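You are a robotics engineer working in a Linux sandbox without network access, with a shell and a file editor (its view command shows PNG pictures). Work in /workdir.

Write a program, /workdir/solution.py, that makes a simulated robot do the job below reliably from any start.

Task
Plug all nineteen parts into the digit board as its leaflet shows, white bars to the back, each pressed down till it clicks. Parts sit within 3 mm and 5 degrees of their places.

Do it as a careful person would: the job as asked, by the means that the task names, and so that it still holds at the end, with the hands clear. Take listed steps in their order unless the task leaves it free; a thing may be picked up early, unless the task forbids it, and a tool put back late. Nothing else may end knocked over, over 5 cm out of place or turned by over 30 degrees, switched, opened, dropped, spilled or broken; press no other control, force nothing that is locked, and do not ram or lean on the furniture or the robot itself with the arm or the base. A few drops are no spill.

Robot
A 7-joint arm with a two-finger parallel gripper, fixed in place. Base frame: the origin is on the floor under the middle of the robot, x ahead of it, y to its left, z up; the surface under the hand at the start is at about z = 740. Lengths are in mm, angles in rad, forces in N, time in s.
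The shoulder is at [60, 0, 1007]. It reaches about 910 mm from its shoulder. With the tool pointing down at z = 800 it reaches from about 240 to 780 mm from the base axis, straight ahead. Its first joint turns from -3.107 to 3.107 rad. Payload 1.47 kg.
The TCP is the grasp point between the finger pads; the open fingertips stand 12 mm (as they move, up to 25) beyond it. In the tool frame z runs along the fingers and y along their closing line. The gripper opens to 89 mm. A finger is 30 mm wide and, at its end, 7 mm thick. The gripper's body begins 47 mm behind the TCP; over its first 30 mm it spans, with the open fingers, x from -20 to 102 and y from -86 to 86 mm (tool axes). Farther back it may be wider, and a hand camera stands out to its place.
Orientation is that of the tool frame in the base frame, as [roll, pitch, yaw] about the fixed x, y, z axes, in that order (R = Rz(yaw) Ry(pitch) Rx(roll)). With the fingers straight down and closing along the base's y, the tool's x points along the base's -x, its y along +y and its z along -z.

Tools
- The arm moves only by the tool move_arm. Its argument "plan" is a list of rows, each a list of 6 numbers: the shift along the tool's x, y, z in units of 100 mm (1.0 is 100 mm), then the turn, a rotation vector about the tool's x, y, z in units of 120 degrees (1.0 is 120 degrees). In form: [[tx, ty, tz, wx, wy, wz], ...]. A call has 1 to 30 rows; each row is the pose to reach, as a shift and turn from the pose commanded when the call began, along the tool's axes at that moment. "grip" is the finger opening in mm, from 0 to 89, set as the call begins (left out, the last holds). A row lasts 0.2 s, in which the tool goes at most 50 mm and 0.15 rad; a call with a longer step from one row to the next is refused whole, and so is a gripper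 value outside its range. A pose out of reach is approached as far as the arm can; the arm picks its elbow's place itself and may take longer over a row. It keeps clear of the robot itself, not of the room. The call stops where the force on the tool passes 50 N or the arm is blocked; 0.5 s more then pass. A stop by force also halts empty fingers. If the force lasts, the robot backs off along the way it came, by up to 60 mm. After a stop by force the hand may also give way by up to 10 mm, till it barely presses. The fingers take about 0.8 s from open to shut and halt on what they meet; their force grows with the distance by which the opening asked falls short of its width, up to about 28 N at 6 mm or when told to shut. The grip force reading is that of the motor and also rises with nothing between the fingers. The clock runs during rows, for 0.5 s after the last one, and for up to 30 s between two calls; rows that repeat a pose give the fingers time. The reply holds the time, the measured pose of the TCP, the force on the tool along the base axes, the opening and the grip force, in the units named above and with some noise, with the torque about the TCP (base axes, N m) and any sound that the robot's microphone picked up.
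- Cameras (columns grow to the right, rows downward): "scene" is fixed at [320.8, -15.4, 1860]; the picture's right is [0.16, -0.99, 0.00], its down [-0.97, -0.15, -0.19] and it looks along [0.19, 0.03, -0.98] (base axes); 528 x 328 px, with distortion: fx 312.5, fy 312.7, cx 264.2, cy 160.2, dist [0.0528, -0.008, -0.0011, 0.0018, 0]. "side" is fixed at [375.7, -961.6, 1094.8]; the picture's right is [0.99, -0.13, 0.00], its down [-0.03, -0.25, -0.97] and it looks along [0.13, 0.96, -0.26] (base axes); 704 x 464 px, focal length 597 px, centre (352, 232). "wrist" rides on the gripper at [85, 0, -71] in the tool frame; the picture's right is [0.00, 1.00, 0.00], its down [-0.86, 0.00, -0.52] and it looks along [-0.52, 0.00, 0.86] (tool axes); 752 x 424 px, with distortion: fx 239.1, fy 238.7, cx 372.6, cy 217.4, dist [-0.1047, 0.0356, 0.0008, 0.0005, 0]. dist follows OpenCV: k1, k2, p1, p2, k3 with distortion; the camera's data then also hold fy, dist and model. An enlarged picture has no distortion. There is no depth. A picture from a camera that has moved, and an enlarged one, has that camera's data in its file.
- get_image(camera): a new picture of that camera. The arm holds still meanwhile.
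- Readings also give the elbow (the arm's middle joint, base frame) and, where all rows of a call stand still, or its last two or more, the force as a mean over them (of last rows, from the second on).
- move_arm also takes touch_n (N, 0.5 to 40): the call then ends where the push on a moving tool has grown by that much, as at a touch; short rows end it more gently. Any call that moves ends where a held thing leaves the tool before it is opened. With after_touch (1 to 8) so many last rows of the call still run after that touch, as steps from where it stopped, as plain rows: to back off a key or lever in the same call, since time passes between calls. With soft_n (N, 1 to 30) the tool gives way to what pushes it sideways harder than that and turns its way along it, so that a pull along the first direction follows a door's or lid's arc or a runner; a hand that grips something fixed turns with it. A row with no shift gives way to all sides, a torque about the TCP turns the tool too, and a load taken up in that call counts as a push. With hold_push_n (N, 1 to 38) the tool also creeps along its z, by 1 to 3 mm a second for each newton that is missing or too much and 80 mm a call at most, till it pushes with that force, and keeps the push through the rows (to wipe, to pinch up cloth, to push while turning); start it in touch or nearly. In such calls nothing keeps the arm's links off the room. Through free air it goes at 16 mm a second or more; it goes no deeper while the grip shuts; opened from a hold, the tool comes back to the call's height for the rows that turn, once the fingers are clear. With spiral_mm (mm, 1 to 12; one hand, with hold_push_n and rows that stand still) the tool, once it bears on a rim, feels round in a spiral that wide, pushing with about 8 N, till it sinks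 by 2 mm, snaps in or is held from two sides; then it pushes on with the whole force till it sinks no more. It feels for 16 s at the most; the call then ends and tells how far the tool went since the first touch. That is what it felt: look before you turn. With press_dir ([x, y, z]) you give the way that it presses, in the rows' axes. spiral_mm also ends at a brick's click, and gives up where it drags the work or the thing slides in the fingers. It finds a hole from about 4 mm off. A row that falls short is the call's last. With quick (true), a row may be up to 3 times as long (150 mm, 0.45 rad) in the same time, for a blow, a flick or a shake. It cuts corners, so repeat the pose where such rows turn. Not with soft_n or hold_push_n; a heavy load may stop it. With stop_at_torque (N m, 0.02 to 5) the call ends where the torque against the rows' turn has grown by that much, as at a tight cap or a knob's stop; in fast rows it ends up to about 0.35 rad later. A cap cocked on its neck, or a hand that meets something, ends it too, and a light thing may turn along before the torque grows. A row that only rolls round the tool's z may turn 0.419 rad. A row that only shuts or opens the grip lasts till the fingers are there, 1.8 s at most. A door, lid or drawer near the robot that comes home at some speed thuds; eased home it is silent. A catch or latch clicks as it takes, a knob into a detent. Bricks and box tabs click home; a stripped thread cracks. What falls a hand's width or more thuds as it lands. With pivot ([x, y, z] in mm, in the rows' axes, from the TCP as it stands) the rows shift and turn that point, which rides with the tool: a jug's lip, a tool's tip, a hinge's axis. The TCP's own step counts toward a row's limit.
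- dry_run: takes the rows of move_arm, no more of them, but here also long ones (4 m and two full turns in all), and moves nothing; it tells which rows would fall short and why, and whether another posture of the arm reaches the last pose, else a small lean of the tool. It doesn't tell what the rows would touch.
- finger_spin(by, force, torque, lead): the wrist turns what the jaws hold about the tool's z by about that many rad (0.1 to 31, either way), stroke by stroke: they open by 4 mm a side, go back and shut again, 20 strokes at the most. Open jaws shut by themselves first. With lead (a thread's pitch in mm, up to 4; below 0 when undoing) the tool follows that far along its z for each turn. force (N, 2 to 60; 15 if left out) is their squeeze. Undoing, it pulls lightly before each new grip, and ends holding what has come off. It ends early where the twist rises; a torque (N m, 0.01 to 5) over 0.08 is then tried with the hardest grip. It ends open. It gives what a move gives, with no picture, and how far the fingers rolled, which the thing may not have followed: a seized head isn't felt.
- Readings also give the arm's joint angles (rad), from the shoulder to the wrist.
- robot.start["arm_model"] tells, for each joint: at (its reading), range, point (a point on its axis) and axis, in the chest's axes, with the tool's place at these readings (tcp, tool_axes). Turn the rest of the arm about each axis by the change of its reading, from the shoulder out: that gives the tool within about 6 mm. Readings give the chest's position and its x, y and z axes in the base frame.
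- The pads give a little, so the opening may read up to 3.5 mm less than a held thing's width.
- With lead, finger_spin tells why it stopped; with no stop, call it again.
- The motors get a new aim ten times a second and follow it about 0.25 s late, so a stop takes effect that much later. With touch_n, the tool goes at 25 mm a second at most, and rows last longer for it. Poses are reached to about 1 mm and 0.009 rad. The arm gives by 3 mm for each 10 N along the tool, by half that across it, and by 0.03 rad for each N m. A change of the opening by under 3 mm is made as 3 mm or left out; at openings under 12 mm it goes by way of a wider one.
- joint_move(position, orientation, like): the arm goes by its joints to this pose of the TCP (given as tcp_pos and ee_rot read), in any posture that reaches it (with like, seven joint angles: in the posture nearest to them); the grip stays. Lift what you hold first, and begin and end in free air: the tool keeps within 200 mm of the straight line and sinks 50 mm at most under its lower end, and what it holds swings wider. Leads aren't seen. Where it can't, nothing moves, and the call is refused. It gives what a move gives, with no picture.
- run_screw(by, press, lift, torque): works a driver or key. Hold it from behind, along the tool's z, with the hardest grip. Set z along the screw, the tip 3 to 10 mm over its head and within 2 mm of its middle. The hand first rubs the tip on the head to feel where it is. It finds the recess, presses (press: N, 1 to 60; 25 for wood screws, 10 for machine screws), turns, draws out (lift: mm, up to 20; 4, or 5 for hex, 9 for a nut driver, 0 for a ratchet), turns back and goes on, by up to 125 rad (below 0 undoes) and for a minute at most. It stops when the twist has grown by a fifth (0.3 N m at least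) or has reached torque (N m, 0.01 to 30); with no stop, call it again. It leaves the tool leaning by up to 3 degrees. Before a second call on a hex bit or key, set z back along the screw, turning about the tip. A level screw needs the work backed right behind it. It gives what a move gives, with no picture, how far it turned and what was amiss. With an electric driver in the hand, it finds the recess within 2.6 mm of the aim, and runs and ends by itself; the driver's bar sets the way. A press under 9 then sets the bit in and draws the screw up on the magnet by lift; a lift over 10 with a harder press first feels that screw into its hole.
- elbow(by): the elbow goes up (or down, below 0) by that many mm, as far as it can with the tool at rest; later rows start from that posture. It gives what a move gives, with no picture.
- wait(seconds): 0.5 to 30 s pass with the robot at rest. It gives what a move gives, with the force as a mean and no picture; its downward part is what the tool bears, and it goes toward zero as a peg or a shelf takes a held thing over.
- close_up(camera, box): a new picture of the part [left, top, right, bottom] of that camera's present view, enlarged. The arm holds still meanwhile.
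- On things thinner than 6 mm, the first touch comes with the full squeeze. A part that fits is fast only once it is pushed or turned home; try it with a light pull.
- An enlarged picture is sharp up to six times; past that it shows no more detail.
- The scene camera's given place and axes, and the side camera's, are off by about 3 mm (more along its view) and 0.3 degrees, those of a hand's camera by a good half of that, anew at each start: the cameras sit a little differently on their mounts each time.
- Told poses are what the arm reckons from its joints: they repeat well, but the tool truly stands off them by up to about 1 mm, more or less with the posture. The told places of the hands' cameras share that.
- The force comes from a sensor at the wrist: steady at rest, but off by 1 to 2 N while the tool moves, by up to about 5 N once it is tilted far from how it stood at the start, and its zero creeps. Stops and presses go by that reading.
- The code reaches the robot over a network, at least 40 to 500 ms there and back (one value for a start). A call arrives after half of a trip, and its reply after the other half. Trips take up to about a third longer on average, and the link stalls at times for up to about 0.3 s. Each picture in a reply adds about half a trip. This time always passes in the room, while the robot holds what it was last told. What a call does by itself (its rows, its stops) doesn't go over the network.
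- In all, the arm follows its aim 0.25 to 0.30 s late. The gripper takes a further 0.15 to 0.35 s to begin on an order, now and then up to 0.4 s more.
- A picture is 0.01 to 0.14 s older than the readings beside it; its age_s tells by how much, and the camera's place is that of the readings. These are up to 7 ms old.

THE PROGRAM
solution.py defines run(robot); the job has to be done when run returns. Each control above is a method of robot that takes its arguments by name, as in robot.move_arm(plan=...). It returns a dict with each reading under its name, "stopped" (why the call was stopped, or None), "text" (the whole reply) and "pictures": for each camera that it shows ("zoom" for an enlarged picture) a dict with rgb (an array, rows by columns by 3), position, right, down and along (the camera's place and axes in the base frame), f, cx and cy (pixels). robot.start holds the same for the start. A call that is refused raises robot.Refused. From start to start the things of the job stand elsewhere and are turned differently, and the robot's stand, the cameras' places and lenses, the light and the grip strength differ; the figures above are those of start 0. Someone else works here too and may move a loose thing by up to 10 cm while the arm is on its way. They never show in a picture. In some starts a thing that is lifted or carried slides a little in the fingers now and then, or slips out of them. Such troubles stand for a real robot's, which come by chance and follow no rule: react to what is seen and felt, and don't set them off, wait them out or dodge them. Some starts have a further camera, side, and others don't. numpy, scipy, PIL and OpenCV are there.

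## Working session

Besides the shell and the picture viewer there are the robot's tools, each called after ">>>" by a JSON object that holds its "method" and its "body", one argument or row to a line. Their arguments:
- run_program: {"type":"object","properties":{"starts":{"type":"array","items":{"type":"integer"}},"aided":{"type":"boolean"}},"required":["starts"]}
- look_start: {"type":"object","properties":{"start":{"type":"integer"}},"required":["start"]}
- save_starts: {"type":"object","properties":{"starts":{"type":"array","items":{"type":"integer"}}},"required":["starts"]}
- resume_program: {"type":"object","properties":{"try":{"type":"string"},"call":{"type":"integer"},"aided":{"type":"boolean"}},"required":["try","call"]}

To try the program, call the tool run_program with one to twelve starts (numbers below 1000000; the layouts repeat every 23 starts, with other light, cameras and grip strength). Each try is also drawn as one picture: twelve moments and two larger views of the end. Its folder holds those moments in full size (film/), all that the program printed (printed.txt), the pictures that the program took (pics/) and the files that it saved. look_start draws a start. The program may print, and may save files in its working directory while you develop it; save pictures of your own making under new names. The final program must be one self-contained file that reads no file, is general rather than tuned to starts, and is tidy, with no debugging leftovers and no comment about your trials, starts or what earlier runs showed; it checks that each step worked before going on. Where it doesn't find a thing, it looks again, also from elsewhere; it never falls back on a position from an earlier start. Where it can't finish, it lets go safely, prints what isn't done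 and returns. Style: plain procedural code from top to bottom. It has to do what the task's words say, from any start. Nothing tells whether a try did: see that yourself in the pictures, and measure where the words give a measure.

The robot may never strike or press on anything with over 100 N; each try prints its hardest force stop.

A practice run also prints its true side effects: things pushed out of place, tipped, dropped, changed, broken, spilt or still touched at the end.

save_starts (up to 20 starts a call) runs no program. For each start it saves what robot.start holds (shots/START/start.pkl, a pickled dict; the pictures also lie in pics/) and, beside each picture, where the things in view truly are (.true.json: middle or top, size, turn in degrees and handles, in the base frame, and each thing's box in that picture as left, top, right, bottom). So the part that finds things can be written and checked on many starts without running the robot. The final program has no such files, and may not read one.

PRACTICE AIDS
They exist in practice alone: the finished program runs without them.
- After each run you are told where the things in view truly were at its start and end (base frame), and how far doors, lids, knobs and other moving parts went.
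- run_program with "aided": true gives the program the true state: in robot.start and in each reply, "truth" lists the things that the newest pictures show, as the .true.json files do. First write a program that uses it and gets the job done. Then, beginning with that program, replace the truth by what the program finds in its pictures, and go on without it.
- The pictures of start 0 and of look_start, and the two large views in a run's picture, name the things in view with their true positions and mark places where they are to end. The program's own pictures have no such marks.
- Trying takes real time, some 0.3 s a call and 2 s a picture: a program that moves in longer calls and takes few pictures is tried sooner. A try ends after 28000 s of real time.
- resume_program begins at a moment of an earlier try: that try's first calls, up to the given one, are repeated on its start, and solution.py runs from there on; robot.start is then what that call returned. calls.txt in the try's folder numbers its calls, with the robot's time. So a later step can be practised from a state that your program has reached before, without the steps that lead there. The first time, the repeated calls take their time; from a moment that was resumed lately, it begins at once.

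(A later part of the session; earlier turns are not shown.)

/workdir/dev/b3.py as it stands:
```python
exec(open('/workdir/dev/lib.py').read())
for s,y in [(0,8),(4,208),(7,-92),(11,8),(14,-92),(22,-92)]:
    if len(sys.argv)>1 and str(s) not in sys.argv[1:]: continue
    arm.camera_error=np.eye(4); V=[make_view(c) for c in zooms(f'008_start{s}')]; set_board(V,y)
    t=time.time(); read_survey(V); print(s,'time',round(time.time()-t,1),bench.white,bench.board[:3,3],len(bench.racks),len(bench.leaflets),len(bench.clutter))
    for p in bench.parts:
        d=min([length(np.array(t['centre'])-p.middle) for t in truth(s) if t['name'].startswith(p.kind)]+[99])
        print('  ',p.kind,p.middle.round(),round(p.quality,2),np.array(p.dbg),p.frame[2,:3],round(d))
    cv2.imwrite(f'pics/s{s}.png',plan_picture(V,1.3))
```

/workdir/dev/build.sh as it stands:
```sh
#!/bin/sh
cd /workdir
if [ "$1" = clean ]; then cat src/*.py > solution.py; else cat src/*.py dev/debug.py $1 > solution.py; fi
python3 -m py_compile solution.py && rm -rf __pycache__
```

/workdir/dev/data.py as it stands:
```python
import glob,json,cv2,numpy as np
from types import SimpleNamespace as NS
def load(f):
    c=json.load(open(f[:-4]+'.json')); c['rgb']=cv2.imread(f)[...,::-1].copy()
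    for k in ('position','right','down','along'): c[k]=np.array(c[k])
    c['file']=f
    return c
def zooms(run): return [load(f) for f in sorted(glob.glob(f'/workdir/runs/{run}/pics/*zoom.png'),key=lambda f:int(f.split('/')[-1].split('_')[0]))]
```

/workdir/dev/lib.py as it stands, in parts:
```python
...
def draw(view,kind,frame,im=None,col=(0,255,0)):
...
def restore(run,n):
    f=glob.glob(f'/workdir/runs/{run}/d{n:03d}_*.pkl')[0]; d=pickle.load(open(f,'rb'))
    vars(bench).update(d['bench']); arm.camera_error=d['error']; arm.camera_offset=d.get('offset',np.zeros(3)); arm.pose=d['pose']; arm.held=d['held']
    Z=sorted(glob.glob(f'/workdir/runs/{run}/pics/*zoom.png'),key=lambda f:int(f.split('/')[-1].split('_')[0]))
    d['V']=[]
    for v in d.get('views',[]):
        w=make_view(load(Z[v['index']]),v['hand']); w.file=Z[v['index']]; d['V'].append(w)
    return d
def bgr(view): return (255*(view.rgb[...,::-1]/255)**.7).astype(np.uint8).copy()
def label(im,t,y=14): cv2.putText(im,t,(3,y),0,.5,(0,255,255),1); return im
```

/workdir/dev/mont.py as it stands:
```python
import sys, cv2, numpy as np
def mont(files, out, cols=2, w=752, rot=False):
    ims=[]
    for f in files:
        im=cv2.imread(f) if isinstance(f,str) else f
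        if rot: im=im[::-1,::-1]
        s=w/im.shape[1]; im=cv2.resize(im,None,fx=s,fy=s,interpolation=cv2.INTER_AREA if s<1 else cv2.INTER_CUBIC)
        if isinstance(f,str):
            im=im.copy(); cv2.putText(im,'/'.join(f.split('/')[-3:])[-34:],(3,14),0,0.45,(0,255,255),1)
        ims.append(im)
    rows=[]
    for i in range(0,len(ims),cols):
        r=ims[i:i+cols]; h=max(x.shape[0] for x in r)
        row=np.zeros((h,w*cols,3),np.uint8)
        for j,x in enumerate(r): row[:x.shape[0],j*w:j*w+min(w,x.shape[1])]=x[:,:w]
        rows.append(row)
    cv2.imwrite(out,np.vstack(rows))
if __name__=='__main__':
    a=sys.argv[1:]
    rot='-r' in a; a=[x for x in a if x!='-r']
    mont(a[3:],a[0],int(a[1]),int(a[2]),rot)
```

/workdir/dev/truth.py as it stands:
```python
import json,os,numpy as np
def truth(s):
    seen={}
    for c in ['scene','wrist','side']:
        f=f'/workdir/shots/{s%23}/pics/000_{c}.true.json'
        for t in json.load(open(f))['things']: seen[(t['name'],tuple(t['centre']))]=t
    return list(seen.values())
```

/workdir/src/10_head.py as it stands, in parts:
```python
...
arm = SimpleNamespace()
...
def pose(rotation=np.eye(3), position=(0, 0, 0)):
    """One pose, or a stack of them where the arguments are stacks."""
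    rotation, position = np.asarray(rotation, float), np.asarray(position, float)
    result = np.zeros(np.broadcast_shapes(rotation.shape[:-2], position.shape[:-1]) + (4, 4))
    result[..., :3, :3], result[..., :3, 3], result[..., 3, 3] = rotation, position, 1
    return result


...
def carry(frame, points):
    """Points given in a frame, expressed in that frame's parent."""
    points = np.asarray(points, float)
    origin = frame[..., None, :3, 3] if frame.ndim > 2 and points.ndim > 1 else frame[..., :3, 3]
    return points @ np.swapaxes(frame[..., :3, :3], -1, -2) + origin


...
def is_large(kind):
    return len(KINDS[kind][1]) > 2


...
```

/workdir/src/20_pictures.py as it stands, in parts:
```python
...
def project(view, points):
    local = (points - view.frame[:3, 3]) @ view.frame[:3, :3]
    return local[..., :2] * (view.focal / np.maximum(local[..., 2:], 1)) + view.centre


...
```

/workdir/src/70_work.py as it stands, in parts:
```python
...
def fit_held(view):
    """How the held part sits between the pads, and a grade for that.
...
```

```bash
cd /workdir; OMP_NUM_THREADS=1 python3 dev/b3.py | grep -v "^   \(beige\|green\|blue\) .* 2\.[0-9]* \[" 
```

```text
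0 time 29.3 [145.11 140.   121.84] [589.91   9.06 764.57] 2 2 6
   display [ 652. -378.  764.] 2.22 [  0.89   0.94   0.96 -14.  ] [-0.  0.  1.] 4
   decoder [803. 307. 765.] 2.25 [  0.93   0.95   0.93 -14.  ] [0. 0. 1.] 5
   beige [ 549. -171.  761.] 1.75 [0.82 0.88 0.13 1.66] [ 0.09 -0.02  1.  ] 2
   red [ 753. -207.  747.] 2.24 [0.97 0.91 0.9  0.5 ] [-1. -0. -0.] 99
   black [ 544. -364.  747.] 1.92 [0.94 0.65 0.84 0.  ] [ 1. -0.  0.] 99
   black [ 568. -171.  759.] 1.37 [0.79 0.58 0.   0.07] [ 0.78 -0.63 -0.02] 99
4 time 26.4 [150.04 140.   124.  ] [589.61 209.21 763.8 ] 2 1 12
   display [ 568. -155.  763.] 2.15 [  0.87   0.9    0.93 -13.33] [ 0. -0.  1.] 3
   decoder [306. 469. 764.] 2.1 [  0.9    0.85   0.87 -14.  ] [-0. -0.  1.] 4
   beige [531. 391. 765.] 1.96 [0.86 0.88 0.55 0.62] [0.03 0.24 0.97] 5
   red [ 651. -172.  746.] 2.24 [0.95 0.94 0.87 0.  ] [ 1. -0.  0.] 99
   black [707. 258. 756.] 1.54 [0.74 0.68 0.39 2.38] [-0.06 -0.73 -0.68] 99
   black [708. 234. 762.] 1.27 [ 0.81  0.63 -0.43 -0.22] [-0.04  1.   -0.08] 99
   black [ 578. -125.  754.] 1.23 [0.9  0.33 0.   0.83] [ 0.38 -0.17  0.91] 99
7 time 35.0 [148.97 140.   125.43] [589.46 -89.37 765.34] 2 2 7
   decoder [623. 265. 765.] 2.27 [ 0.94  0.96  0.93 -6.74] [ 0. -0.  1.] 5
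   red [ 430. -106.  747.] 2.18 [0.93 0.88 0.92 0.  ] [-1.  0.  0.] 99
   black [707. -73. 758.] 1.61 [0.78 0.64 0.48 1.78] [-0.07  0.58 -0.81] 99
   black [707. -43. 762.] 1.45 [0.61 0.78 0.12 0.88] [ 0.08  0.14 -0.99] 99
   black [652. 249. 748.] 1.2 [0.86 0.34 0.   1.51] [ 0.98 -0.03  0.18] 99
   black [707.  14. 753.] 1.05 [0.72 0.43 0.35 5.03] [-0.19 -0.34 -0.92] 99
   blue [799. 357. 806.] 1.03 [ 0.84  0.65 -0.64  4.52] [0.96 0.03 0.29] 99
11 time 37.2 [158.7  140.   118.71] [592.6   10.82 764.77] 2 2 6
   display [ 845. -324.  764.] 2.09 [  0.84   0.88   0.93 -14.  ] [ 0. -0.  1.] 5
   decoder [301. 208. 765.] 2.22 [  0.93   0.92   0.92 -14.  ] [-0.  0.  1.] 5
   red [ 581. -374.  746.] 2.09 [0.93 0.83 0.89 2.33] [-1.    0.02  0.09] 99
   black [ 389. -219.  746.] 1.88 [0.98 0.59 0.89 2.54] [0.99 0.03 0.12] 99
   black [574. 188. 764.] 1.18 [0.8  0.32 0.15 0.06] [ 0.89 -0.02 -0.45] 99
   black [649. 187. 758.] 1.11 [0.73 0.28 0.5  3.31] [-0.37  0.33  0.87] 99
14 time 30.7 [148.72 140.   121.03] [587.33 -88.69 763.73] 2 2 6
   display [374. -81. 763.] 2.08 [  0.85   0.86   0.93 -14.  ] [-0. -0.  1.] 5
   decoder [847. 197. 764.] 2.23 [  0.94   0.92   0.92 -14.  ] [-0. -0.  1.] 5
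   black [ 804. -354.  746.] 1.91 [0.97 0.6  0.85 0.  ] [1. 0. 0.] 99
   blue [797. 358. 796.] 1.01 [ 0.8   0.58 -0.73  3.07] [0.41 0.07 0.91] 99
22 time 42.1 [149.87 140.   125.97] [589.57 -86.88 764.1 ] 2 2 10
   display [ 863. -349.  762.] 1.89 [  0.67   0.87   0.86 -10.95] [-0.03  0.01  1.  ] 3
   decoder [318. 188. 764.] 2.13 [  0.91   0.85   0.93 -14.  ] [-0. -0.  1.] 5
   beige [ 359. -255.  747.] 1.98 [0.9  0.71 0.9  0.  ] [-1.  0.  0.] 2
   beige [ 290. -188.  747.] 1.83 [0.78 0.72 0.82 0.63] [-1.   -0.01  0.  ] 3
   blue [450.  63. 749.] 1.78 [0.92 0.76 0.24 0.68] [ 0.99 -0.04 -0.12] 99
   black [405. -62. 744.] 1.99 [0.97 0.8  0.76 3.08] [-1.   -0.03  0.05] 99
   black [709. -43. 753.] 1.57 [ 0.89  0.69  0.   -0.42] [0.05 0.   1.  ] 99
   black [708. -80. 756.] 1.46 [ 0.82  0.64  0.   -0.55] [-0.04  0.3   0.95] 99
   black [708.   1. 755.] 1.39 [ 0.82  0.67 -0.25  1.04] [0.04 0.34 0.94] 99
   black [729. 169. 749.] 1.38 [0.77 0.62 0.71 5.61] [ 0.13  0.22 -0.97] 99
   black [341. 204. 754.] 1.18 [ 0.84  0.34  0.   -2.19] [0.14 0.   0.99] 99
```

View /tmp/s1.png

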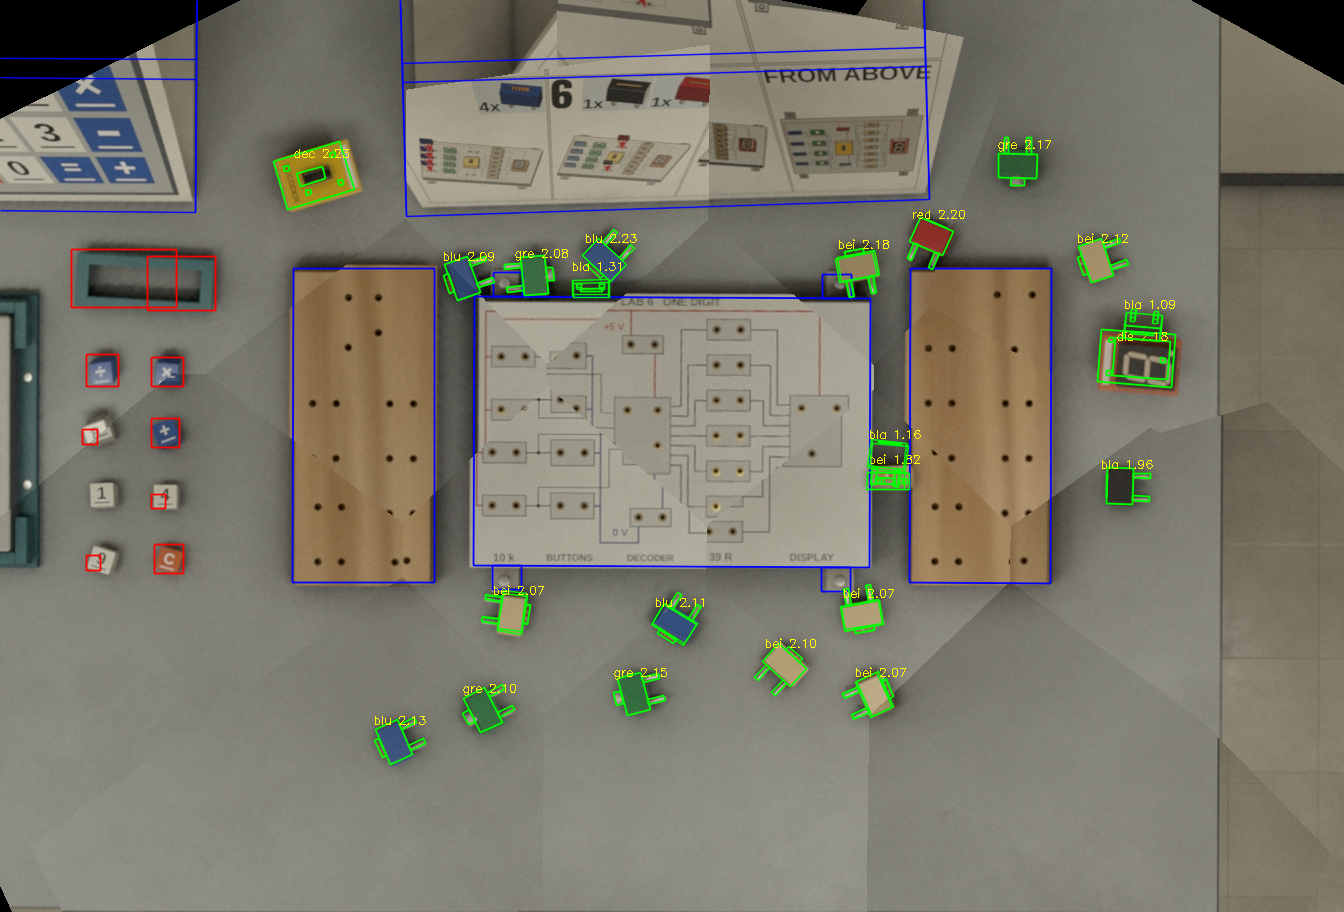

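View /workdir/pics/s7.png

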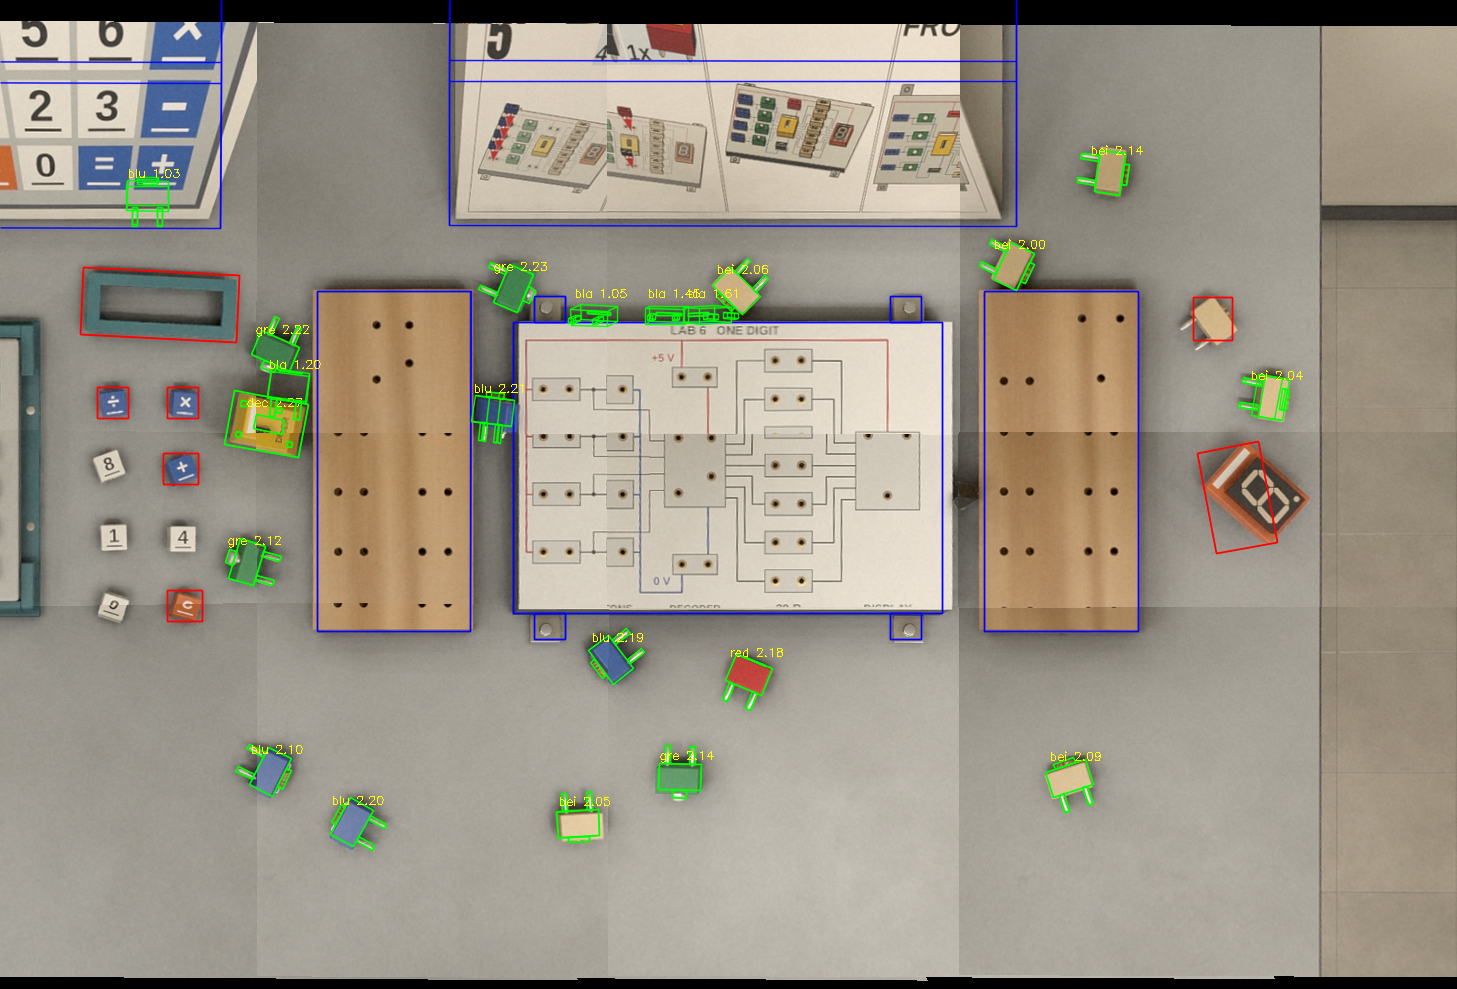

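```bash
cd /workdir; echo "_BUDGET['pics']=34" > dev/extra.py; sh dev/build.sh dev/extra.py
```

```text
(no output)
```

>>> {"method": "run_program", "body": {
  "starts": [2,3,9,17]
}}

```text
start 2: the program ran to its end; ended at 198 s after 124 calls; force stops 0; side effects: none; picture: runs/017_start2/film.png
truly, at the start (base frame, mm): decoder block middle [760.0, 178.0, 763.0], turned -81.0 degrees; display block middle [682.0, -466.0, 760.0], turned 53.0 degrees; beige resistor block middle [368.0, -49.0, 747.0], turned 49.0 degrees; beige resistor block middle [374.0, -130.0, 747.0], turned 8.0 degrees; beige resistor block middle [737.0, -59.0, 747.0], turned -2.0 degrees; beige resistor block middle [720.0, -255.0, 747.0], turned -9.0 degrees; beige resistor block middle [309.0, -289.0, 747.0], turned -74.0 degrees; beige resistor block middle [377.0, -373.0, 747.0], turned 126.0 degrees; beige resistor block middle [805.0, -366.0, 747.0], turned -29.0 degrees; green button block middle [356.0, 235.0, 749.0], turned 54.0 degrees; blue resistor block middle [415.0, 169.0, 747.0], turned -115.0 degrees; green button block middle [333.0, 69.0, 749.0], turned -6.0 degrees; blue resistor block middle [400.0, 17.0, 747.0], turned 78.0 degrees; green button block middle [389.0, 98.0, 749.0], turned 81.0 degrees; blue resistor block middle [723.0, 72.0, 747.0], turned 179.0 degrees; green button block middle [599.0, -443.0, 749.0], turned 8.0 degrees
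truly, at the end (base frame, mm): decoder block middle [590.0, -68.0, 771.0], turned -90.0 degrees; display block middle [590.0, -208.0, 771.0], turned -90.0 degrees; beige resistor block middle [368.0, -49.0, 747.0], turned 49.0 degrees; beige resistor block middle [374.0, -130.0, 747.0], turned 8.0 degrees; beige resistor block middle [737.0, -59.0, 747.0], turned -2.0 degrees; beige resistor block middle [720.0, -255.0, 747.0], turned -9.0 degrees; beige resistor block middle [309.0, -289.0, 747.0], turned -74.0 degrees; beige resistor block middle [377.0, -373.0, 747.0], turned 126.0 degrees; beige resistor block middle [805.0, -366.0, 747.0], turned -29.0 degrees; green button block middle [356.0, 235.0, 749.0], turned 54.0 degrees; blue resistor block middle [415.0, 169.0, 747.0], turned -115.0 degrees; green button block middle [333.0, 69.0, 749.0], turned -6.0 degrees; blue resistor block middle [400.0, 17.0, 747.0], turned 78.0 degrees; green button block middle [389.0, 98.0, 749.0], turned 81.0 degrees; blue resistor block middle [723.0, 72.0, 747.0], turned 179.0 degrees; green button block middle [599.0, -443.0, 749.0], turned 8.0 degrees
763.3] q2.13 up[ 0. -0.  1.] [  0.85   0.91   0.93 -14.  ]
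  plan d3 plug cost 2.1 (0.9) w44 o53.0 lean 25/25 over 1.3 
  held d4 [0.39 0.96 0.2 ] [ 0.47  0.03 -1.24] [1.22 1.31 1.39 1.29 1.2  1.07 1.11 1.1  1.11 1.1 ] w 43.9 sockets [ 0.45 -0.33]
   touch 6 off [ 0.6   0.52 12.41] [-2.2, -0.8, 0.2]
  held d5 [ 1.68 -0.98  0.77] [-0.11  0.    0.5 ] [1.3  1.33 1.29 1.31 1.17 1.17 1.2  1.12 1.29 1.18] w 43.9 sockets [ 0.15 -0.3 ]
   touch 6 off [ 0.58 -0.62 15.08] [-2.1, -1.0, -0.1]
  held d6 [-0.07  0.74 -0.1 ] [-0.31 -0.01  0.83] [1.23 1.44 1.28 1.44 1.27 1.29 1.04 1.19 0.98 1.04] w 43.9 sockets [ 0.29 -0.2 ]
  held d7 [-0.25  0.32 -0.17] [-0.11  0.    0.31] [1.37 1.34 1.32 1.25 1.34 1.23 1.11 1.34 1.1  1.08] w 43.9 sockets [0.38 0.13]
  stands True d8 [0.49 0.69 1.24 1.18 8.97]
   touch 2.5 off [ 0.21 -0.06  5.56] [-0.3, 0.1, 1.2]
   press 25 -0.34 [-4.7, 1.6, 24.8] 14.3 True
   SHORT [ 589.99 -207.94  845.84] [585.0, -206.5, 827.9] [-0.2, 0.0, 0.0] [-0.379, 0.482, 0.003, 1.806, 0.0, 0.867, -0.377] ["joints allow a turn about the tool's z of: [4.014, -3.316]"]
== decoder [-0. 22.] t=149.4 call 78 pic 28 wall 228
   SHORT [ 589.99 -207.94  845.84] [585.0, -206.4, 827.7] [-0.1, -0.2, 0.0] [-0.379, 0.482, 0.003, 1.805, 0.0, 0.867, -0.377] ["joints allow a turn about the tool's z of: [4.014, -3.316]"]
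  close d9 2v decoder [761. 178. 766.] q2.30 -> [760.8 178.1 765.6] q2.30 up[-0.12  0.03  0.99] [0.97 0.96 0.93 1.1 ]
  plan d10 plug cost 1.2 (0.8) w42 o51.0 lean 18/25 over 0.8 
  held d11 [-0.38 -0.46  0.06] [-0.16  0.   -0.44] [1.64] w 42.1 sockets [-0.03 -0.16]
  held d12 [0.07 0.32 0.01] [0.02 0.01 0.05] [1.82] w 42.1 sockets [-0.05 -0.06]
  stands True d13 [0.89 0.91 0.06 0.19 1.65]
   touch 2.5 off [0.47 0.04 5.26] [-0.2, -0.3, 0.6]
   press 25 0.36 [-3.8, 0.3, 25.2] 18.5 True
   SHORT [590.03 -67.94 838.84] [584.7, -66.8, 822.1] [-0.4, 0.0, -0.2] [-0.119, 0.391, -0.01, 1.967, 0.007, 0.799, -0.138] ["joints allow a turn about the tool's z of: [3.84, -3.491]"]
== beige [ 84. -46.] t=194.5 call 107 pic 34 wall 273
   SHORT [590.03 -67.94 838.84] [584.8, -66.8, 821.9] [-0.5, -0.2, 0.2] [-0.119, 0.391, -0.01, 1.967, 0.007, 0.799, -0.138] ["joints allow a turn about the tool's z of: [3.84, -3.491]"]
OVER BUDGET
END 2 {'calls': 75, 'pics': 35, 'n': 13, 't': 197.5} {'viewpoints': 2, 'travel': 3, 'photograph': 1, 'find_board': 2, 'read_survey': 34, 'read_close_ups': 1, 'plan_move': 9, 'measure_held': 2, 'stands_at': 0} wall 276.57952308654785 1798380857.2007554

start 3: the program ran to its end; ended at 155 s after 92 calls; force stops 0; side effects: none; picture: runs/017_start3/film.png
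truly, at the start (base frame, mm): decoder block middle [680.0, 167.0, 766.0], turned -90.0 degrees; display block middle [442.0, -488.0, 760.0], turned 72.0 degrees; beige resistor block middle [435.0, 268.0, 747.0], turned -85.0 degrees; beige resistor block middle [313.0, -313.0, 747.0], turned 115.0 degrees; beige resistor block middle [360.0, -168.0, 747.0], turned 60.0 degrees; beige resistor block middle [436.0, -420.0, 747.0], turned 1.0 degrees; beige resistor block middle [439.0, -209.0, 747.0], turned -2.0 degrees; beige resistor block middle [765.0, -417.0, 747.0], turned 179.0 degrees; beige resistor block middle [647.0, -464.0, 747.0], turned -163.0 degrees; green button block middle [382.0, -4.0, 749.0], turned -179.0 degrees; blue resistor block middle [410.0, 90.0, 747.0], turned -57.0 degrees; green button block middle [758.0, 164.0, 749.0], turned 94.0 degrees; blue resistor block middle [658.0, 272.0, 747.0], turned -25.0 degrees; green button block middle [743.0, 72.0, 749.0], turned -13.0 degrees; blue resistor block middle [735.0, -122.0, 747.0], turned 38.0 degrees; green button block middle [417.0, -128.0, 749.0], turned -171.0 degrees
truly, at the end (base frame, mm): decoder block middle [680.0, 167.0, 766.0], turned -90.0 degrees; display block middle [431.0, -454.0, 762.0], turned -129.0 degrees; beige resistor block middle [435.0, 268.0, 747.0], turned -85.0 degrees; beige resistor block middle [313.0, -313.0, 747.0], turned 115.0 degrees; beige resistor block middle [360.0, -168.0, 747.0], turned 60.0 degrees; beige resistor block middle [439.0, -408.0, 747.0], turned -18.0 degrees; beige resistor block middle [439.0, -209.0, 747.0], turned -2.0 degrees; beige resistor block middle [765.0, -417.0, 747.0], turned 179.0 degrees; beige resistor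 block middle [647.0, -464.0, 747.0], turned -163.0 degrees; green button block middle [382.0, -4.0, 749.0], turned -179.0 degrees; blue resistor block middle [410.0, 90.0, 747.0], turned -57.0 degrees; green button block middle [758.0, 164.0, 749.0], turned 94.0 degrees; blue resistor block middle [658.0, 272.0, 747.0], turned -25.0 degrees; green button block middle [743.0, 72.0, 749.0], turned -13.0 degrees; blue resistor block middle [735.0, -122.0, 747.0], turned 38.0 degrees; green button block middle [417.0, -128.0, 749.0], turned -171.0 degrees
wall start 1798380581.2171953
board [590.27 -89.27 763.73] -0.05 [1.19 1.54 0.33] [-1.39 -1.17 -2.24] [150.89 140.   119.97]
== display [   0. -118.] t=19.6 call 12 pic 6 wall 27
   REFUSED it found no way there; nothing moved [ 270.34  -83.9  1002.01] [ 297.6 -320.7 1001.7]
   REFUSED it found no way there; nothing moved [ 270.34  -83.9  1002.01] [ 305.1 -187.3 1017.4]
   REFUSED it found no way there; nothing moved [ 291.07 -131.81 1013.39] [ 305.1 -187.3 1017.4]
   REFUSED it found no way there; nothing moved [ 291.77 -131.33 1014.06] [ 305.1 -187.3 1017.4]
   REFUSED it found no way there; nothing moved [ 288.07 -130.66 1009.18] [ 305.1 -187.3 1017.4]
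   REFUSED it found no way there; nothing moved [ 291.36 -130.11 1009.23] [ 305.1 -187.3 1017.4]
   REFUSED it found no way there; nothing moved [ 286.19 -131.42 1011.13] [ 305.1 -187.3 1017.4]
Trying another viewpoint: no clear way was found.
   REFUSED it found no way there; nothing moved [ 263.96 -116.83 1002.01] [ 305.1 -187.3 1017.4]
   REFUSED it found no way there; nothing moved [ 284.49 -150.47 1011.98] [ 305.1 -187.3 1017.4]
   REFUSED it found no way there; nothing moved [ 284.66 -150.79 1012.37] [ 305.1 -187.3 1017.4]
   REFUSED it found no way there; nothing moved [ 284.05 -150.44 1012.37] [ 305.1 -187.3 1017.4]
   REFUSED it found no way there; nothing moved [ 285.33 -150.94 1011.81] [ 305.1 -187.3 1017.4]
   REFUSED it found no way there; nothing moved [ 286.03 -149.28 1013.73] [ 305.1 -187.3 1017.4]
   REFUSED it found no way there; nothing moved [ 284.38 -150.23 1015.37] [ 305.1 -187.3 1017.4]
Trying another viewpoint: no clear way was found.
  survey d1 14 2 2 8 dis2.1 dec2.3 bei2.2 bei2.1 bei2.1 bei2.3 bei2.1 bei2.1 bei2.2 gre2.2 gre2.1 gre2.1 gre2.1 blu2.2 blu2.2 blu2.1 blu2.2 red2.1 bla1.8 bla1.5 bla1.4 bla1.3 bla1.2 bla1.2 bla1.2
  close d2 2v display [ 442. -488.  763.] q2.06 -> [ 442.2 -488.   763.2] q2.04 up[0. 0. 1.] [  0.81   0.86   0.93 -14.  ]
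  close d3 3v display [ 442. -488.  763.] q2.04 -> [ 442.1 -488.   763.2] q2.07 up[-0.  0.  1.] [  0.81   0.88   0.95 -14.  ]
  plan d4 plug cost 0.7 (0.6) w44 o53.0 lean 5/5 over 0.8 
   SLIP 34.8 [ 443.6 -488.9  844.1]
Trying again with the display part: the part slipped.
OVER BUDGET
END 0 {'calls': 43, 'pics': 35, 'n': 4, 't': 154.2} {'viewpoints': 3, 'travel': 3, 'photograph': 1, 'find_board': 2, 'read_survey': 36, 'read_close_ups': 3, 'plan_move': 5} wall 235.75136971473694 1798380816.9685664

start 9: the program ran to its end; ended at 244 s after 142 calls; force stops 0; side effects: none; picture: runs/017_start9/film.png
truly, at the start (base frame, mm): decoder block middle [680.0, 367.0, 766.0], turned -90.0 degrees; display block middle [656.0, -227.0, 764.0], turned -137.0 degrees; beige resistor block middle [486.0, 469.0, 747.0], turned 16.0 degrees; beige resistor block middle [398.0, -190.0, 747.0], turned -47.0 degrees; beige resistor block middle [297.0, 87.0, 747.0], turned 46.0 degrees; beige resistor block middle [683.0, -278.0, 747.0], turned 171.0 degrees; beige resistor block middle [732.0, 18.0, 747.0], turned -130.0 degrees; beige resistor block middle [491.0, -301.0, 747.0], turned -99.0 degrees; beige resistor block middle [823.0, -182.0, 747.0], turned -120.0 degrees; green button block middle [633.0, 292.0, 753.0], turned 0.0 degrees; blue resistor block middle [598.0, 459.0, 747.0], turned 135.0 degrees; green button block middle [384.0, 219.0, 749.0], turned -139.0 degrees; blue resistor block middle [309.0, 270.0, 747.0], turned 119.0 degrees; green button block middle [796.0, 394.0, 749.0], turned 116.0 degrees; blue resistor block middle [374.0, 399.0, 747.0], turned 78.0 degrees; green button block middle [440.0, 51.0, 749.0],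 turned 61.0 degrees
truly, at the end (base frame, mm): decoder block middle [590.0, 132.0, 771.0], turned -90.0 degrees; display block middle [590.0, -8.0, 771.0], turned -90.0 degrees; beige resistor block middle [486.0, 469.0, 747.0], turned 16.0 degrees; beige resistor block middle [398.0, -190.0, 747.0], turned -47.0 degrees; beige resistor block middle [297.0, 87.0, 747.0], turned 46.0 degrees; beige resistor block middle [683.0, -278.0, 747.0], turned 171.0 degrees; beige resistor block middle [394.0, 305.0, 747.0], turned -112.0 degrees; beige resistor block middle [491.0, -301.0, 747.0], turned -99.0 degrees; beige resistor block middle [823.0, -182.0, 747.0], turned -120.0 degrees; green button block middle [633.0, 292.0, 753.0], turned 0.0 degrees; blue resistor block middle [598.0, 459.0, 747.0], turned 135.0 degrees; green button block middle [384.0, 219.0, 749.0], turned -139.0 degrees; blue resistor block middle [309.0, 270.0, 747.0], turned 119.0 degrees; green button block middle [796.0, 394.0, 749.0], turned 116.0 degrees; blue resistor block middle [374.0, 399.0, 747.0], turned 78.0 degrees; green button block middle [440.0, 51.0, 749.0], turned 61.0 degrees
128.3 1002.9]
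Trying another viewpoint: no clear way was found.
  survey d1 13 2 2 8 dis2.0 dec2.2 bei2.1 bei2.0 bei2.1 bei2.0 bei2.0 bei2.0 gre2.2 gre2.1 gre2.1 gre1.8 blu2.2 blu2.1 blu2.1 blu2.1 red2.1 bla2.0
  close d2 2v display [ 655. -226.  768.] q2.00 -> [ 655.6 -226.8  766.3] q2.09 up[-0.1   0.08  0.99] [0.91 0.8  0.93 1.49]
  plan d3 plug cost 0.8 (0.8) w44 o53.0 lean 7/0 over 0.0 
  held d4 [-0.52  0.32  0.39] [-0.04 -0.01 -0.05] [1.59] w 44.1 sockets [0.8  0.22]
  held d5 [ 0.   -0.31 -0.19] [ 0.01 -0.01  0.  ] [1.57] w 44.1 sockets [ 1.13 -0.09]
  stands True d6 [0.38 0.74 0.78 0.67 4.82]
   touch 2.5 off [0.38 0.15 4.76] [-0.5, -0.4, 1.4]
   press 25 -0.64 [-3.4, 0.1, 24.6] 18.3 True
   SHORT [589.62  -7.65 847.14] [584.6, -7.7, 831.8] [-0.4, -0.3, 0.6] [-0.021, 0.361, 0.007, 1.981, -0.003, 0.815, 0.002] ["joints allow a turn about the tool's z of: [3.665, -3.665]"]
== decoder [ 0. 22.] t=155.1 call 71 pic 25 wall 229
   SHORT [589.62  -7.65 847.14] [584.6, -7.6, 831.5] [-0.4, 0.0, 0.3] [-0.021, 0.361, 0.007, 1.979, -0.003, 0.817, 0.002] ["joints allow a turn about the tool's z of: [3.665, -3.665]"]
  close d7 2v decoder [680. 367. 772.] q2.20 -> [680.2 367.3 770.4] q2.30 up[-0.  0.  1.] [0.97 0.96 0.93 0.77]
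  plan d8 plug cost 1.0 (1.0) w42 o51.0 lean 15/15 over 0.0 
  held d9 [ 0.33  0.16 -0.38] [-0.09  0.01 -0.17] [1.78] w 42.0 sockets [0.14 0.29]
  held d10 [-0.25  0.17 -0.02] [ 0.    0.01 -0.01] [1.79] w 42.0 sockets [0.17 0.18]
  stands True d11 [ 0.89  0.94  0.36 -0.03  1.61]
   touch 2.5 off [ 0.82 -0.65  4.76] [0.0, -0.4, 1.1]
   press 25 -1.44 [-3.0, -0.8, 25.2] 18.8 True
   SHORT [590.48 132.35 840.14] [586.2, 130.6, 824.3] [-0.4, -0.3, 0.2] [0.236, 0.422, 0.009, 1.909, -0.002, 0.824, 0.248] ["joints allow a turn about the tool's z of: [3.491, -3.84]"]
== beige [ 84. -46.] t=206.8 call 100 pic 31 wall 278
   SHORT [590.48 132.35 840.14] [586.2, 130.6, 824.1] [-0.4, -0.4, 0.0] [0.236, 0.424, 0.007, 1.909, -0.002, 0.824, 0.248] ["joints allow a turn about the tool's z of: [3.491, -3.84]"]
  close d12 2v beige [727.  21. 748.] q2.07 -> [728.   21.2 748.1] q2.15 up[-1.  0.  0.] [0.93 0.87 0.88 0.  ]
  plan d13 stage cost 6.9 (0.8) w32 o41.0 lean 5/5 over 15.8 [399. 304. 748.]
OVER BUDGET
END 2 {'calls': 86, 'pics': 35, 'n': 13, 't': 243.5} {'viewpoints': 2, 'travel': 4, 'photograph': 1, 'find_board': 3, 'read_survey': 40, 'read_close_ups': 4, 'plan_move': 12, 'measure_held': 1, 'stands_at': 0} wall 314.4134738445282 1798380894.7066174

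start 17: the program ran to its end; ended at 220 s after 109 calls; force stops 0; side effects: none; picture: runs/017_start17/film.png
truly, at the start (base frame, mm): decoder block middle [680.0, 267.0, 766.0], turned -90.0 degrees; display block middle [745.0, -311.0, 764.0], turned 66.0 degrees; beige resistor block middle [739.0, 192.0, 747.0], turned -19.0 degrees; beige resistor block middle [412.0, -290.0, 747.0], turned 119.0 degrees; beige resistor block middle [432.0, -127.0, 747.0], turned 28.0 degrees; beige resistor block middle [737.0, -33.0, 747.0], turned -66.0 degrees; beige resistor block middle [369.0, -200.0, 747.0], turned 36.0 degrees; beige resistor block middle [802.0, -245.0, 747.0], turned -86.0 degrees; beige resistor block middle [726.0, 48.0, 747.0], turned 41.0 degrees; green button block middle [423.0, 86.0, 749.0], turned -83.0 degrees; blue resistor block middle [344.0, 213.0, 747.0], turned 156.0 degrees; green button block middle [419.0, 151.0, 749.0], turned 86.0 degrees; blue resistor block middle [573.0, 350.0, 747.0], turned 80.0 degrees; green button block middle [525.0, 372.0, 749.0], turned 163.0 degrees; blue resistor block middle [743.0, 354.0, 747.0], turned -72.0 degrees; green button block middle [542.0, -361.0, 749.0], turned 129.0 degrees
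truly, at the end (base frame, mm): decoder block middle [590.0, 32.0, 771.0], turned -90.0 degrees; display block middle [590.0, -108.0, 771.0], turned -90.0 degrees; beige resistor block middle [739.0, 192.0, 747.0], turned -19.0 degrees; beige resistor block middle [412.0, -290.0, 747.0], turned 119.0 degrees; beige resistor block middle [432.0, -127.0, 747.0], turned 28.0 degrees; beige resistor block middle [737.0, -33.0, 747.0], turned -66.0 degrees; beige resistor block middle [369.0, -200.0, 747.0], turned 36.0 degrees; beige resistor block middle [802.0, -245.0, 747.0], turned -86.0 degrees; beige resistor block middle [726.0, 48.0, 747.0], turned 41.0 degrees; green button block middle [423.0, 86.0, 749.0], turned -83.0 degrees; blue resistor block middle [344.0, 213.0, 747.0], turned 156.0 degrees; green button block middle [419.0, 151.0, 749.0], turned 86.0 degrees; blue resistor block middle [573.0, 350.0, 747.0], turned 80.0 degrees; green button block middle [525.0, 372.0, 749.0], turned 163.0 degrees; blue resistor block middle [743.0, 354.0, 747.0], turned -72.0 degrees; green button block middle [542.0, -361.0, 749.0], turned 129.0 degrees
2.1 bei2.1 bei2.0 bei2.2 bei2.1 gre2.2 gre2.2 gre2.2 gre2.1 blu2.1 blu2.2 blu2.1 blu2.1 red2.2 bla2.1 bla1.3 bla1.1 bla1.1
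  close d2 2v display [ 746. -311.  767.] q2.07 -> [ 745.2 -310.7  765. ] q2.09 up[0.17 0.08 0.98] [0.84 0.88 0.93 1.13]
  plan d3 plug cost 5.6 (2.9) w44 o53.0 lean 25/35 over 0.4 
  held d4 [-0.23 -0.7   1.62] [-0.58 -0.02 -0.08] [1.42 1.39 1.38 1.43 1.23 0.93 1.11 1.14 1.11 1.2 ] w 44.0 sockets [0. 0.]
  held d5 [ 0.16  0.28 -1.14] [-0.35 -0.   -0.07] [1.39 1.33 1.35 1.34 1.19 1.11 1.16 1.17 1.29 1.13] w 44.0 sockets [0. 0.]
  stands True d6 [ 0.91  0.88 -1.15  0.17 -0.4 ]
   touch 2.5 off [ 0.17 -0.04  5.14] [0.2, 0.3, 0.8]
   press 25 -0.16 [-2.5, 0.6, 25.0] 18.5 True
   SHORT [ 589.63 -107.76  846.36] [584.4, -106.8, 829.7] [0.2, 0.1, 0.1] [-0.215, 0.396, 0.016, 1.932, -0.007, 0.831, -0.197] ["joints allow a turn about the tool's z of: [3.84, -3.491]"]
== decoder [ 0. 22.] t=150.6 call 70 pic 26 wall 212
   SHORT [ 589.63 -107.76  846.36] [584.4, -106.9, 829.5] [0.2, 0.2, 0.1] [-0.215, 0.398, 0.014, 1.932, -0.005, 0.831, -0.188] ["joints allow a turn about the tool's z of: [3.84, -3.491]"]
  close d7 2v decoder [680. 267. 770.] q2.28 -> [679.7 267.  769.2] q2.31 up[ 0. -0.  1.] [0.97 0.96 0.93 1.19]
  plan d8 plug cost 0.8 (0.8) w42 o51.0 lean 5/5 over 0.0 
  held d9 [-0.72 -0.4   0.28] [-0.23 -0.01 -0.29] [1.89] w 42.2 sockets [-0.12 -0.02]
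  held d10 [ 0.01  0.05 -0.15] [-0.07 -0.   -0.1 ] [1.82] w 42.2 sockets [-0.39 -0.08]
  stands True d11 [ 0.88  0.97 -0.3  -0.12  1.4 ]
   touch 2.5 off [-0.08  0.07  5.44] [0.1, 0.3, 0.5]
   press 25 -0.16 [-4.9, -0.3, 25.8] 18.5 True
   SHORT [590.18  32.23 839.36] [585.3, 31.8, 822.3] [0.0, 0.0, -0.2] [0.066, 0.384, -0.005, 1.976, 0.0, 0.799, 0.061] ["joints allow a turn about the tool's z of: [3.665, -3.665]"]
== beige [ 84. -46.] t=203.2 call 100 pic 32 wall 264
   SHORT [590.18  32.23 839.36] [585.3, 31.9, 822.4] [-0.1, 0.0, -0.1] [0.066, 0.384, -0.005, 1.976, 0.0, 0.799, 0.061] ["joints allow a turn about the tool's z of: [3.665, -3.665]"]
  close d12 2v beige [729.  44. 747.] q2.11 -> [729.   44.3 747.4] q2.18 up[-1.  0.  0.] [0.98 0.84 0.91 0.  ]
  plan d13 stage cost 7.5 (1.1) w32 o41.0 lean 5/5 over 0.0 [331. 109. 747.]
OVER BUDGET
END 2 {'calls': 74, 'pics': 35, 'n': 13, 't': 219.0} {'viewpoints': 2, 'travel': 3, 'photograph': 1, 'find_board': 3, 'read_survey': 32, 'read_close_ups': 2, 'plan_move': 12, 'measure_held': 1, 'stands_at': 0} wall 281.38670921325684 1798380861.5724287
```

```bash
cd /workdir; grep -h REFUSED runs/017_*/printed.txt | awk '{$1="";print}' | cut -c40- | awk 'NR%3==1'; head -8 runs/017_start2/printed.txt | cut -c1-220;  grep -h "^board" runs/017_*/printed.txt
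cat > dev/h2.py <<'E'
from lib import *
ims=[]
for spec in sys.argv[1:]:
  run,_,ns=spec.partition(':')
  ns=[int(f.split('/d')[-1][:3]) for f in sorted(glob.glob(f'/workdir/runs/{run}/d*_held.pkl'))] if not ns else list(map(int,ns.split(',')))
  last=-9
  for n in ns:
    d=restore(run,n); v=d['V'][0]; h=arm.held
    h.frame=prev if n==last+1 else d['old']; old=h.frame; last=n
    t=time.time(); prev=h.frame=fit_held(v)[0]; f=arm.pose@h.frame; D=np.linalg.inv(old)@h.frame
    print(run,n,h.kind,D[:3,3],np.degrees(Rotation.from_matrix(D[:3,:3]).as_rotvec()),np.array(arm.dbg),round(time.time()-t,2))
    im=bgr(v); draw(v,h.kind,f,im)
    c=project(v,carry(f,[0,0,10.])); im=cv2.getRectSubPix(im,(300,240),(float(np.clip(c[0],150,600)),float(np.clip(c[1],120,304)))) if not is_large(h.kind) else im[:,150:600]
    ims.append(label(im.copy(),f'{run[4:]} {n}'))
mont(ims[:30],'/tmp/o.png',3 if len(ims)<10 else 5,450 if len(ims)<10 else 300)
E
cd dev; OMP_NUM_THREADS=1 python3 h2.py 017_start2:4,5,6,7 017_start17:4,5 017_start9:4,5
```

```text
 267.56 -86.67 1001.65] [ 294.3 -322. 1001.8]
 288.56 -134.36 1013.91] [ 300.9 -190.7 1017.2]
 287.56 -128.56 1010.82] [ 300.9 -190.7 1017.2]
 281.96 -154.35 1012.08] [ 300.9 -190.7 1017.2]
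 283.36 -152.86 1013.44] [ 300.9 -190.7 1017.2]
 270.34 -83.9 1002.01] [ 305.1 -187.3 1017.4]
 288.07 -130.66 1009.18] [ 305.1 -187.3 1017.4]
 263.96 -116.83 1002.01] [ 305.1 -187.3 1017.4]
 284.05 -150.44 1012.37] [ 305.1 -187.3 1017.4]
 284.38 -150.23 1015.37] [ 305.1 -187.3 1017.4]
 275.9 -139.78 1003.09] [ 343.9 -125.7 1008.5]
 285.18 -140.52 1002.21] [ 307.5 -138.7 1006.4]
 304.03 -127.33 1005.12] [ 307.5 -138.7 1006.4]
 304.69 -126.31 1004.11] [ 307.5 -138.7 1006.4]
 308.23 -129.47 990.82] [ 306.1 -128.3 1002.9]
 306.34 -130.05 997.06] [ 306.1 -128.3 1002.9]
 303.7 -128.45 1001.07] [ 306.1 -128.3 1002.9]
wall start 1798380580.621231
board [590.03 -89.94 763.84] -0.02 [-0.76 -1.35  0.4 ] [-0.15  0.74 -0.14] [149.86 140.   118.43]
== display [  -0. -118.] t=22.9 call 12 pic 6 wall 30
   REFUSED it found no way there; nothing moved [ 267.56  -86.67 1001.65] [ 294.3 -322.  1001.8]
   REFUSED it found no way there; nothing moved [ 267.56  -86.67 1001.65] [ 300.9 -190.7 1017.2]
   REFUSED it found no way there; nothing moved [ 287.85 -134.83 1013.23] [ 300.9 -190.7 1017.2]
   REFUSED it found no way there; nothing moved [ 288.56 -134.36 1013.91] [ 300.9 -190.7 1017.2]
   REFUSED it found no way there; nothing moved [ 284.89 -133.63 1009.02] [ 300.9 -190.7 1017.2]
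board [590.09  10.23 764.36] -0.23 [-1.3  -0.32  0.34] [ 1.08 -0.56  0.84] [146.25 140.   124.79]
board [590.03 -89.94 763.84] -0.02 [-0.76 -1.35  0.4 ] [-0.15  0.74 -0.14] [149.86 140.   118.43]
board [590.27 -89.27 763.73] -0.05 [1.19 1.54 0.33] [-1.39 -1.17 -2.24] [150.89 140.   119.97]
board [590.34 110.35 765.14] -0.35 [0.76 2.   0.16] [ 0.49 -1.38  1.24] [149.84 140.   122.3 ]
017_start2 4 display [0.97 0.57 0.26] [ 0.06 -0.02 -0.13] [1.22 1.26 1.27 1.34 1.13 1.1  1.13 1.08 1.13 1.2 ] 0.29
017_start2 5 display [ 1.1  -0.71  0.56] [ 0.06  0.01 -0.13] [1.32 1.27 1.35 1.24 1.15 0.95 1.2  1.17 1.2  1.3 ] 0.21
017_start2 6 display [ 0.08  0.74 -0.11] [-0.33  0.    0.89] [1.23 1.33 1.42 1.49] 0.13
017_start2 7 display [-2.08 -0.39 -3.65] [ 0.26  5.21 -0.54] [1.35 1.29 1.33 1.37 1.33 1.2  1.09 1.37 1.13 1.05] 0.25
017_start17 4 display [-0.19 -0.17  0.57] [0.08 0.01 0.01] [1.42 1.41 1.37 1.33 1.14 1.07 1.07 1.14 1.14 1.23] 0.23
017_start17 5 display [ 0.06  0.18 -0.76] [-0.    0.01 -0.01] [1.48] 0.06
017_start9 4 display [-0.52  0.32  0.39] [-0.04 -0.01 -0.05] [1.59] 0.06
017_start9 5 display [ 0.   -0.31 -0.19] [ 0.01 -0.01  0.  ] [1.57] 0.06
```

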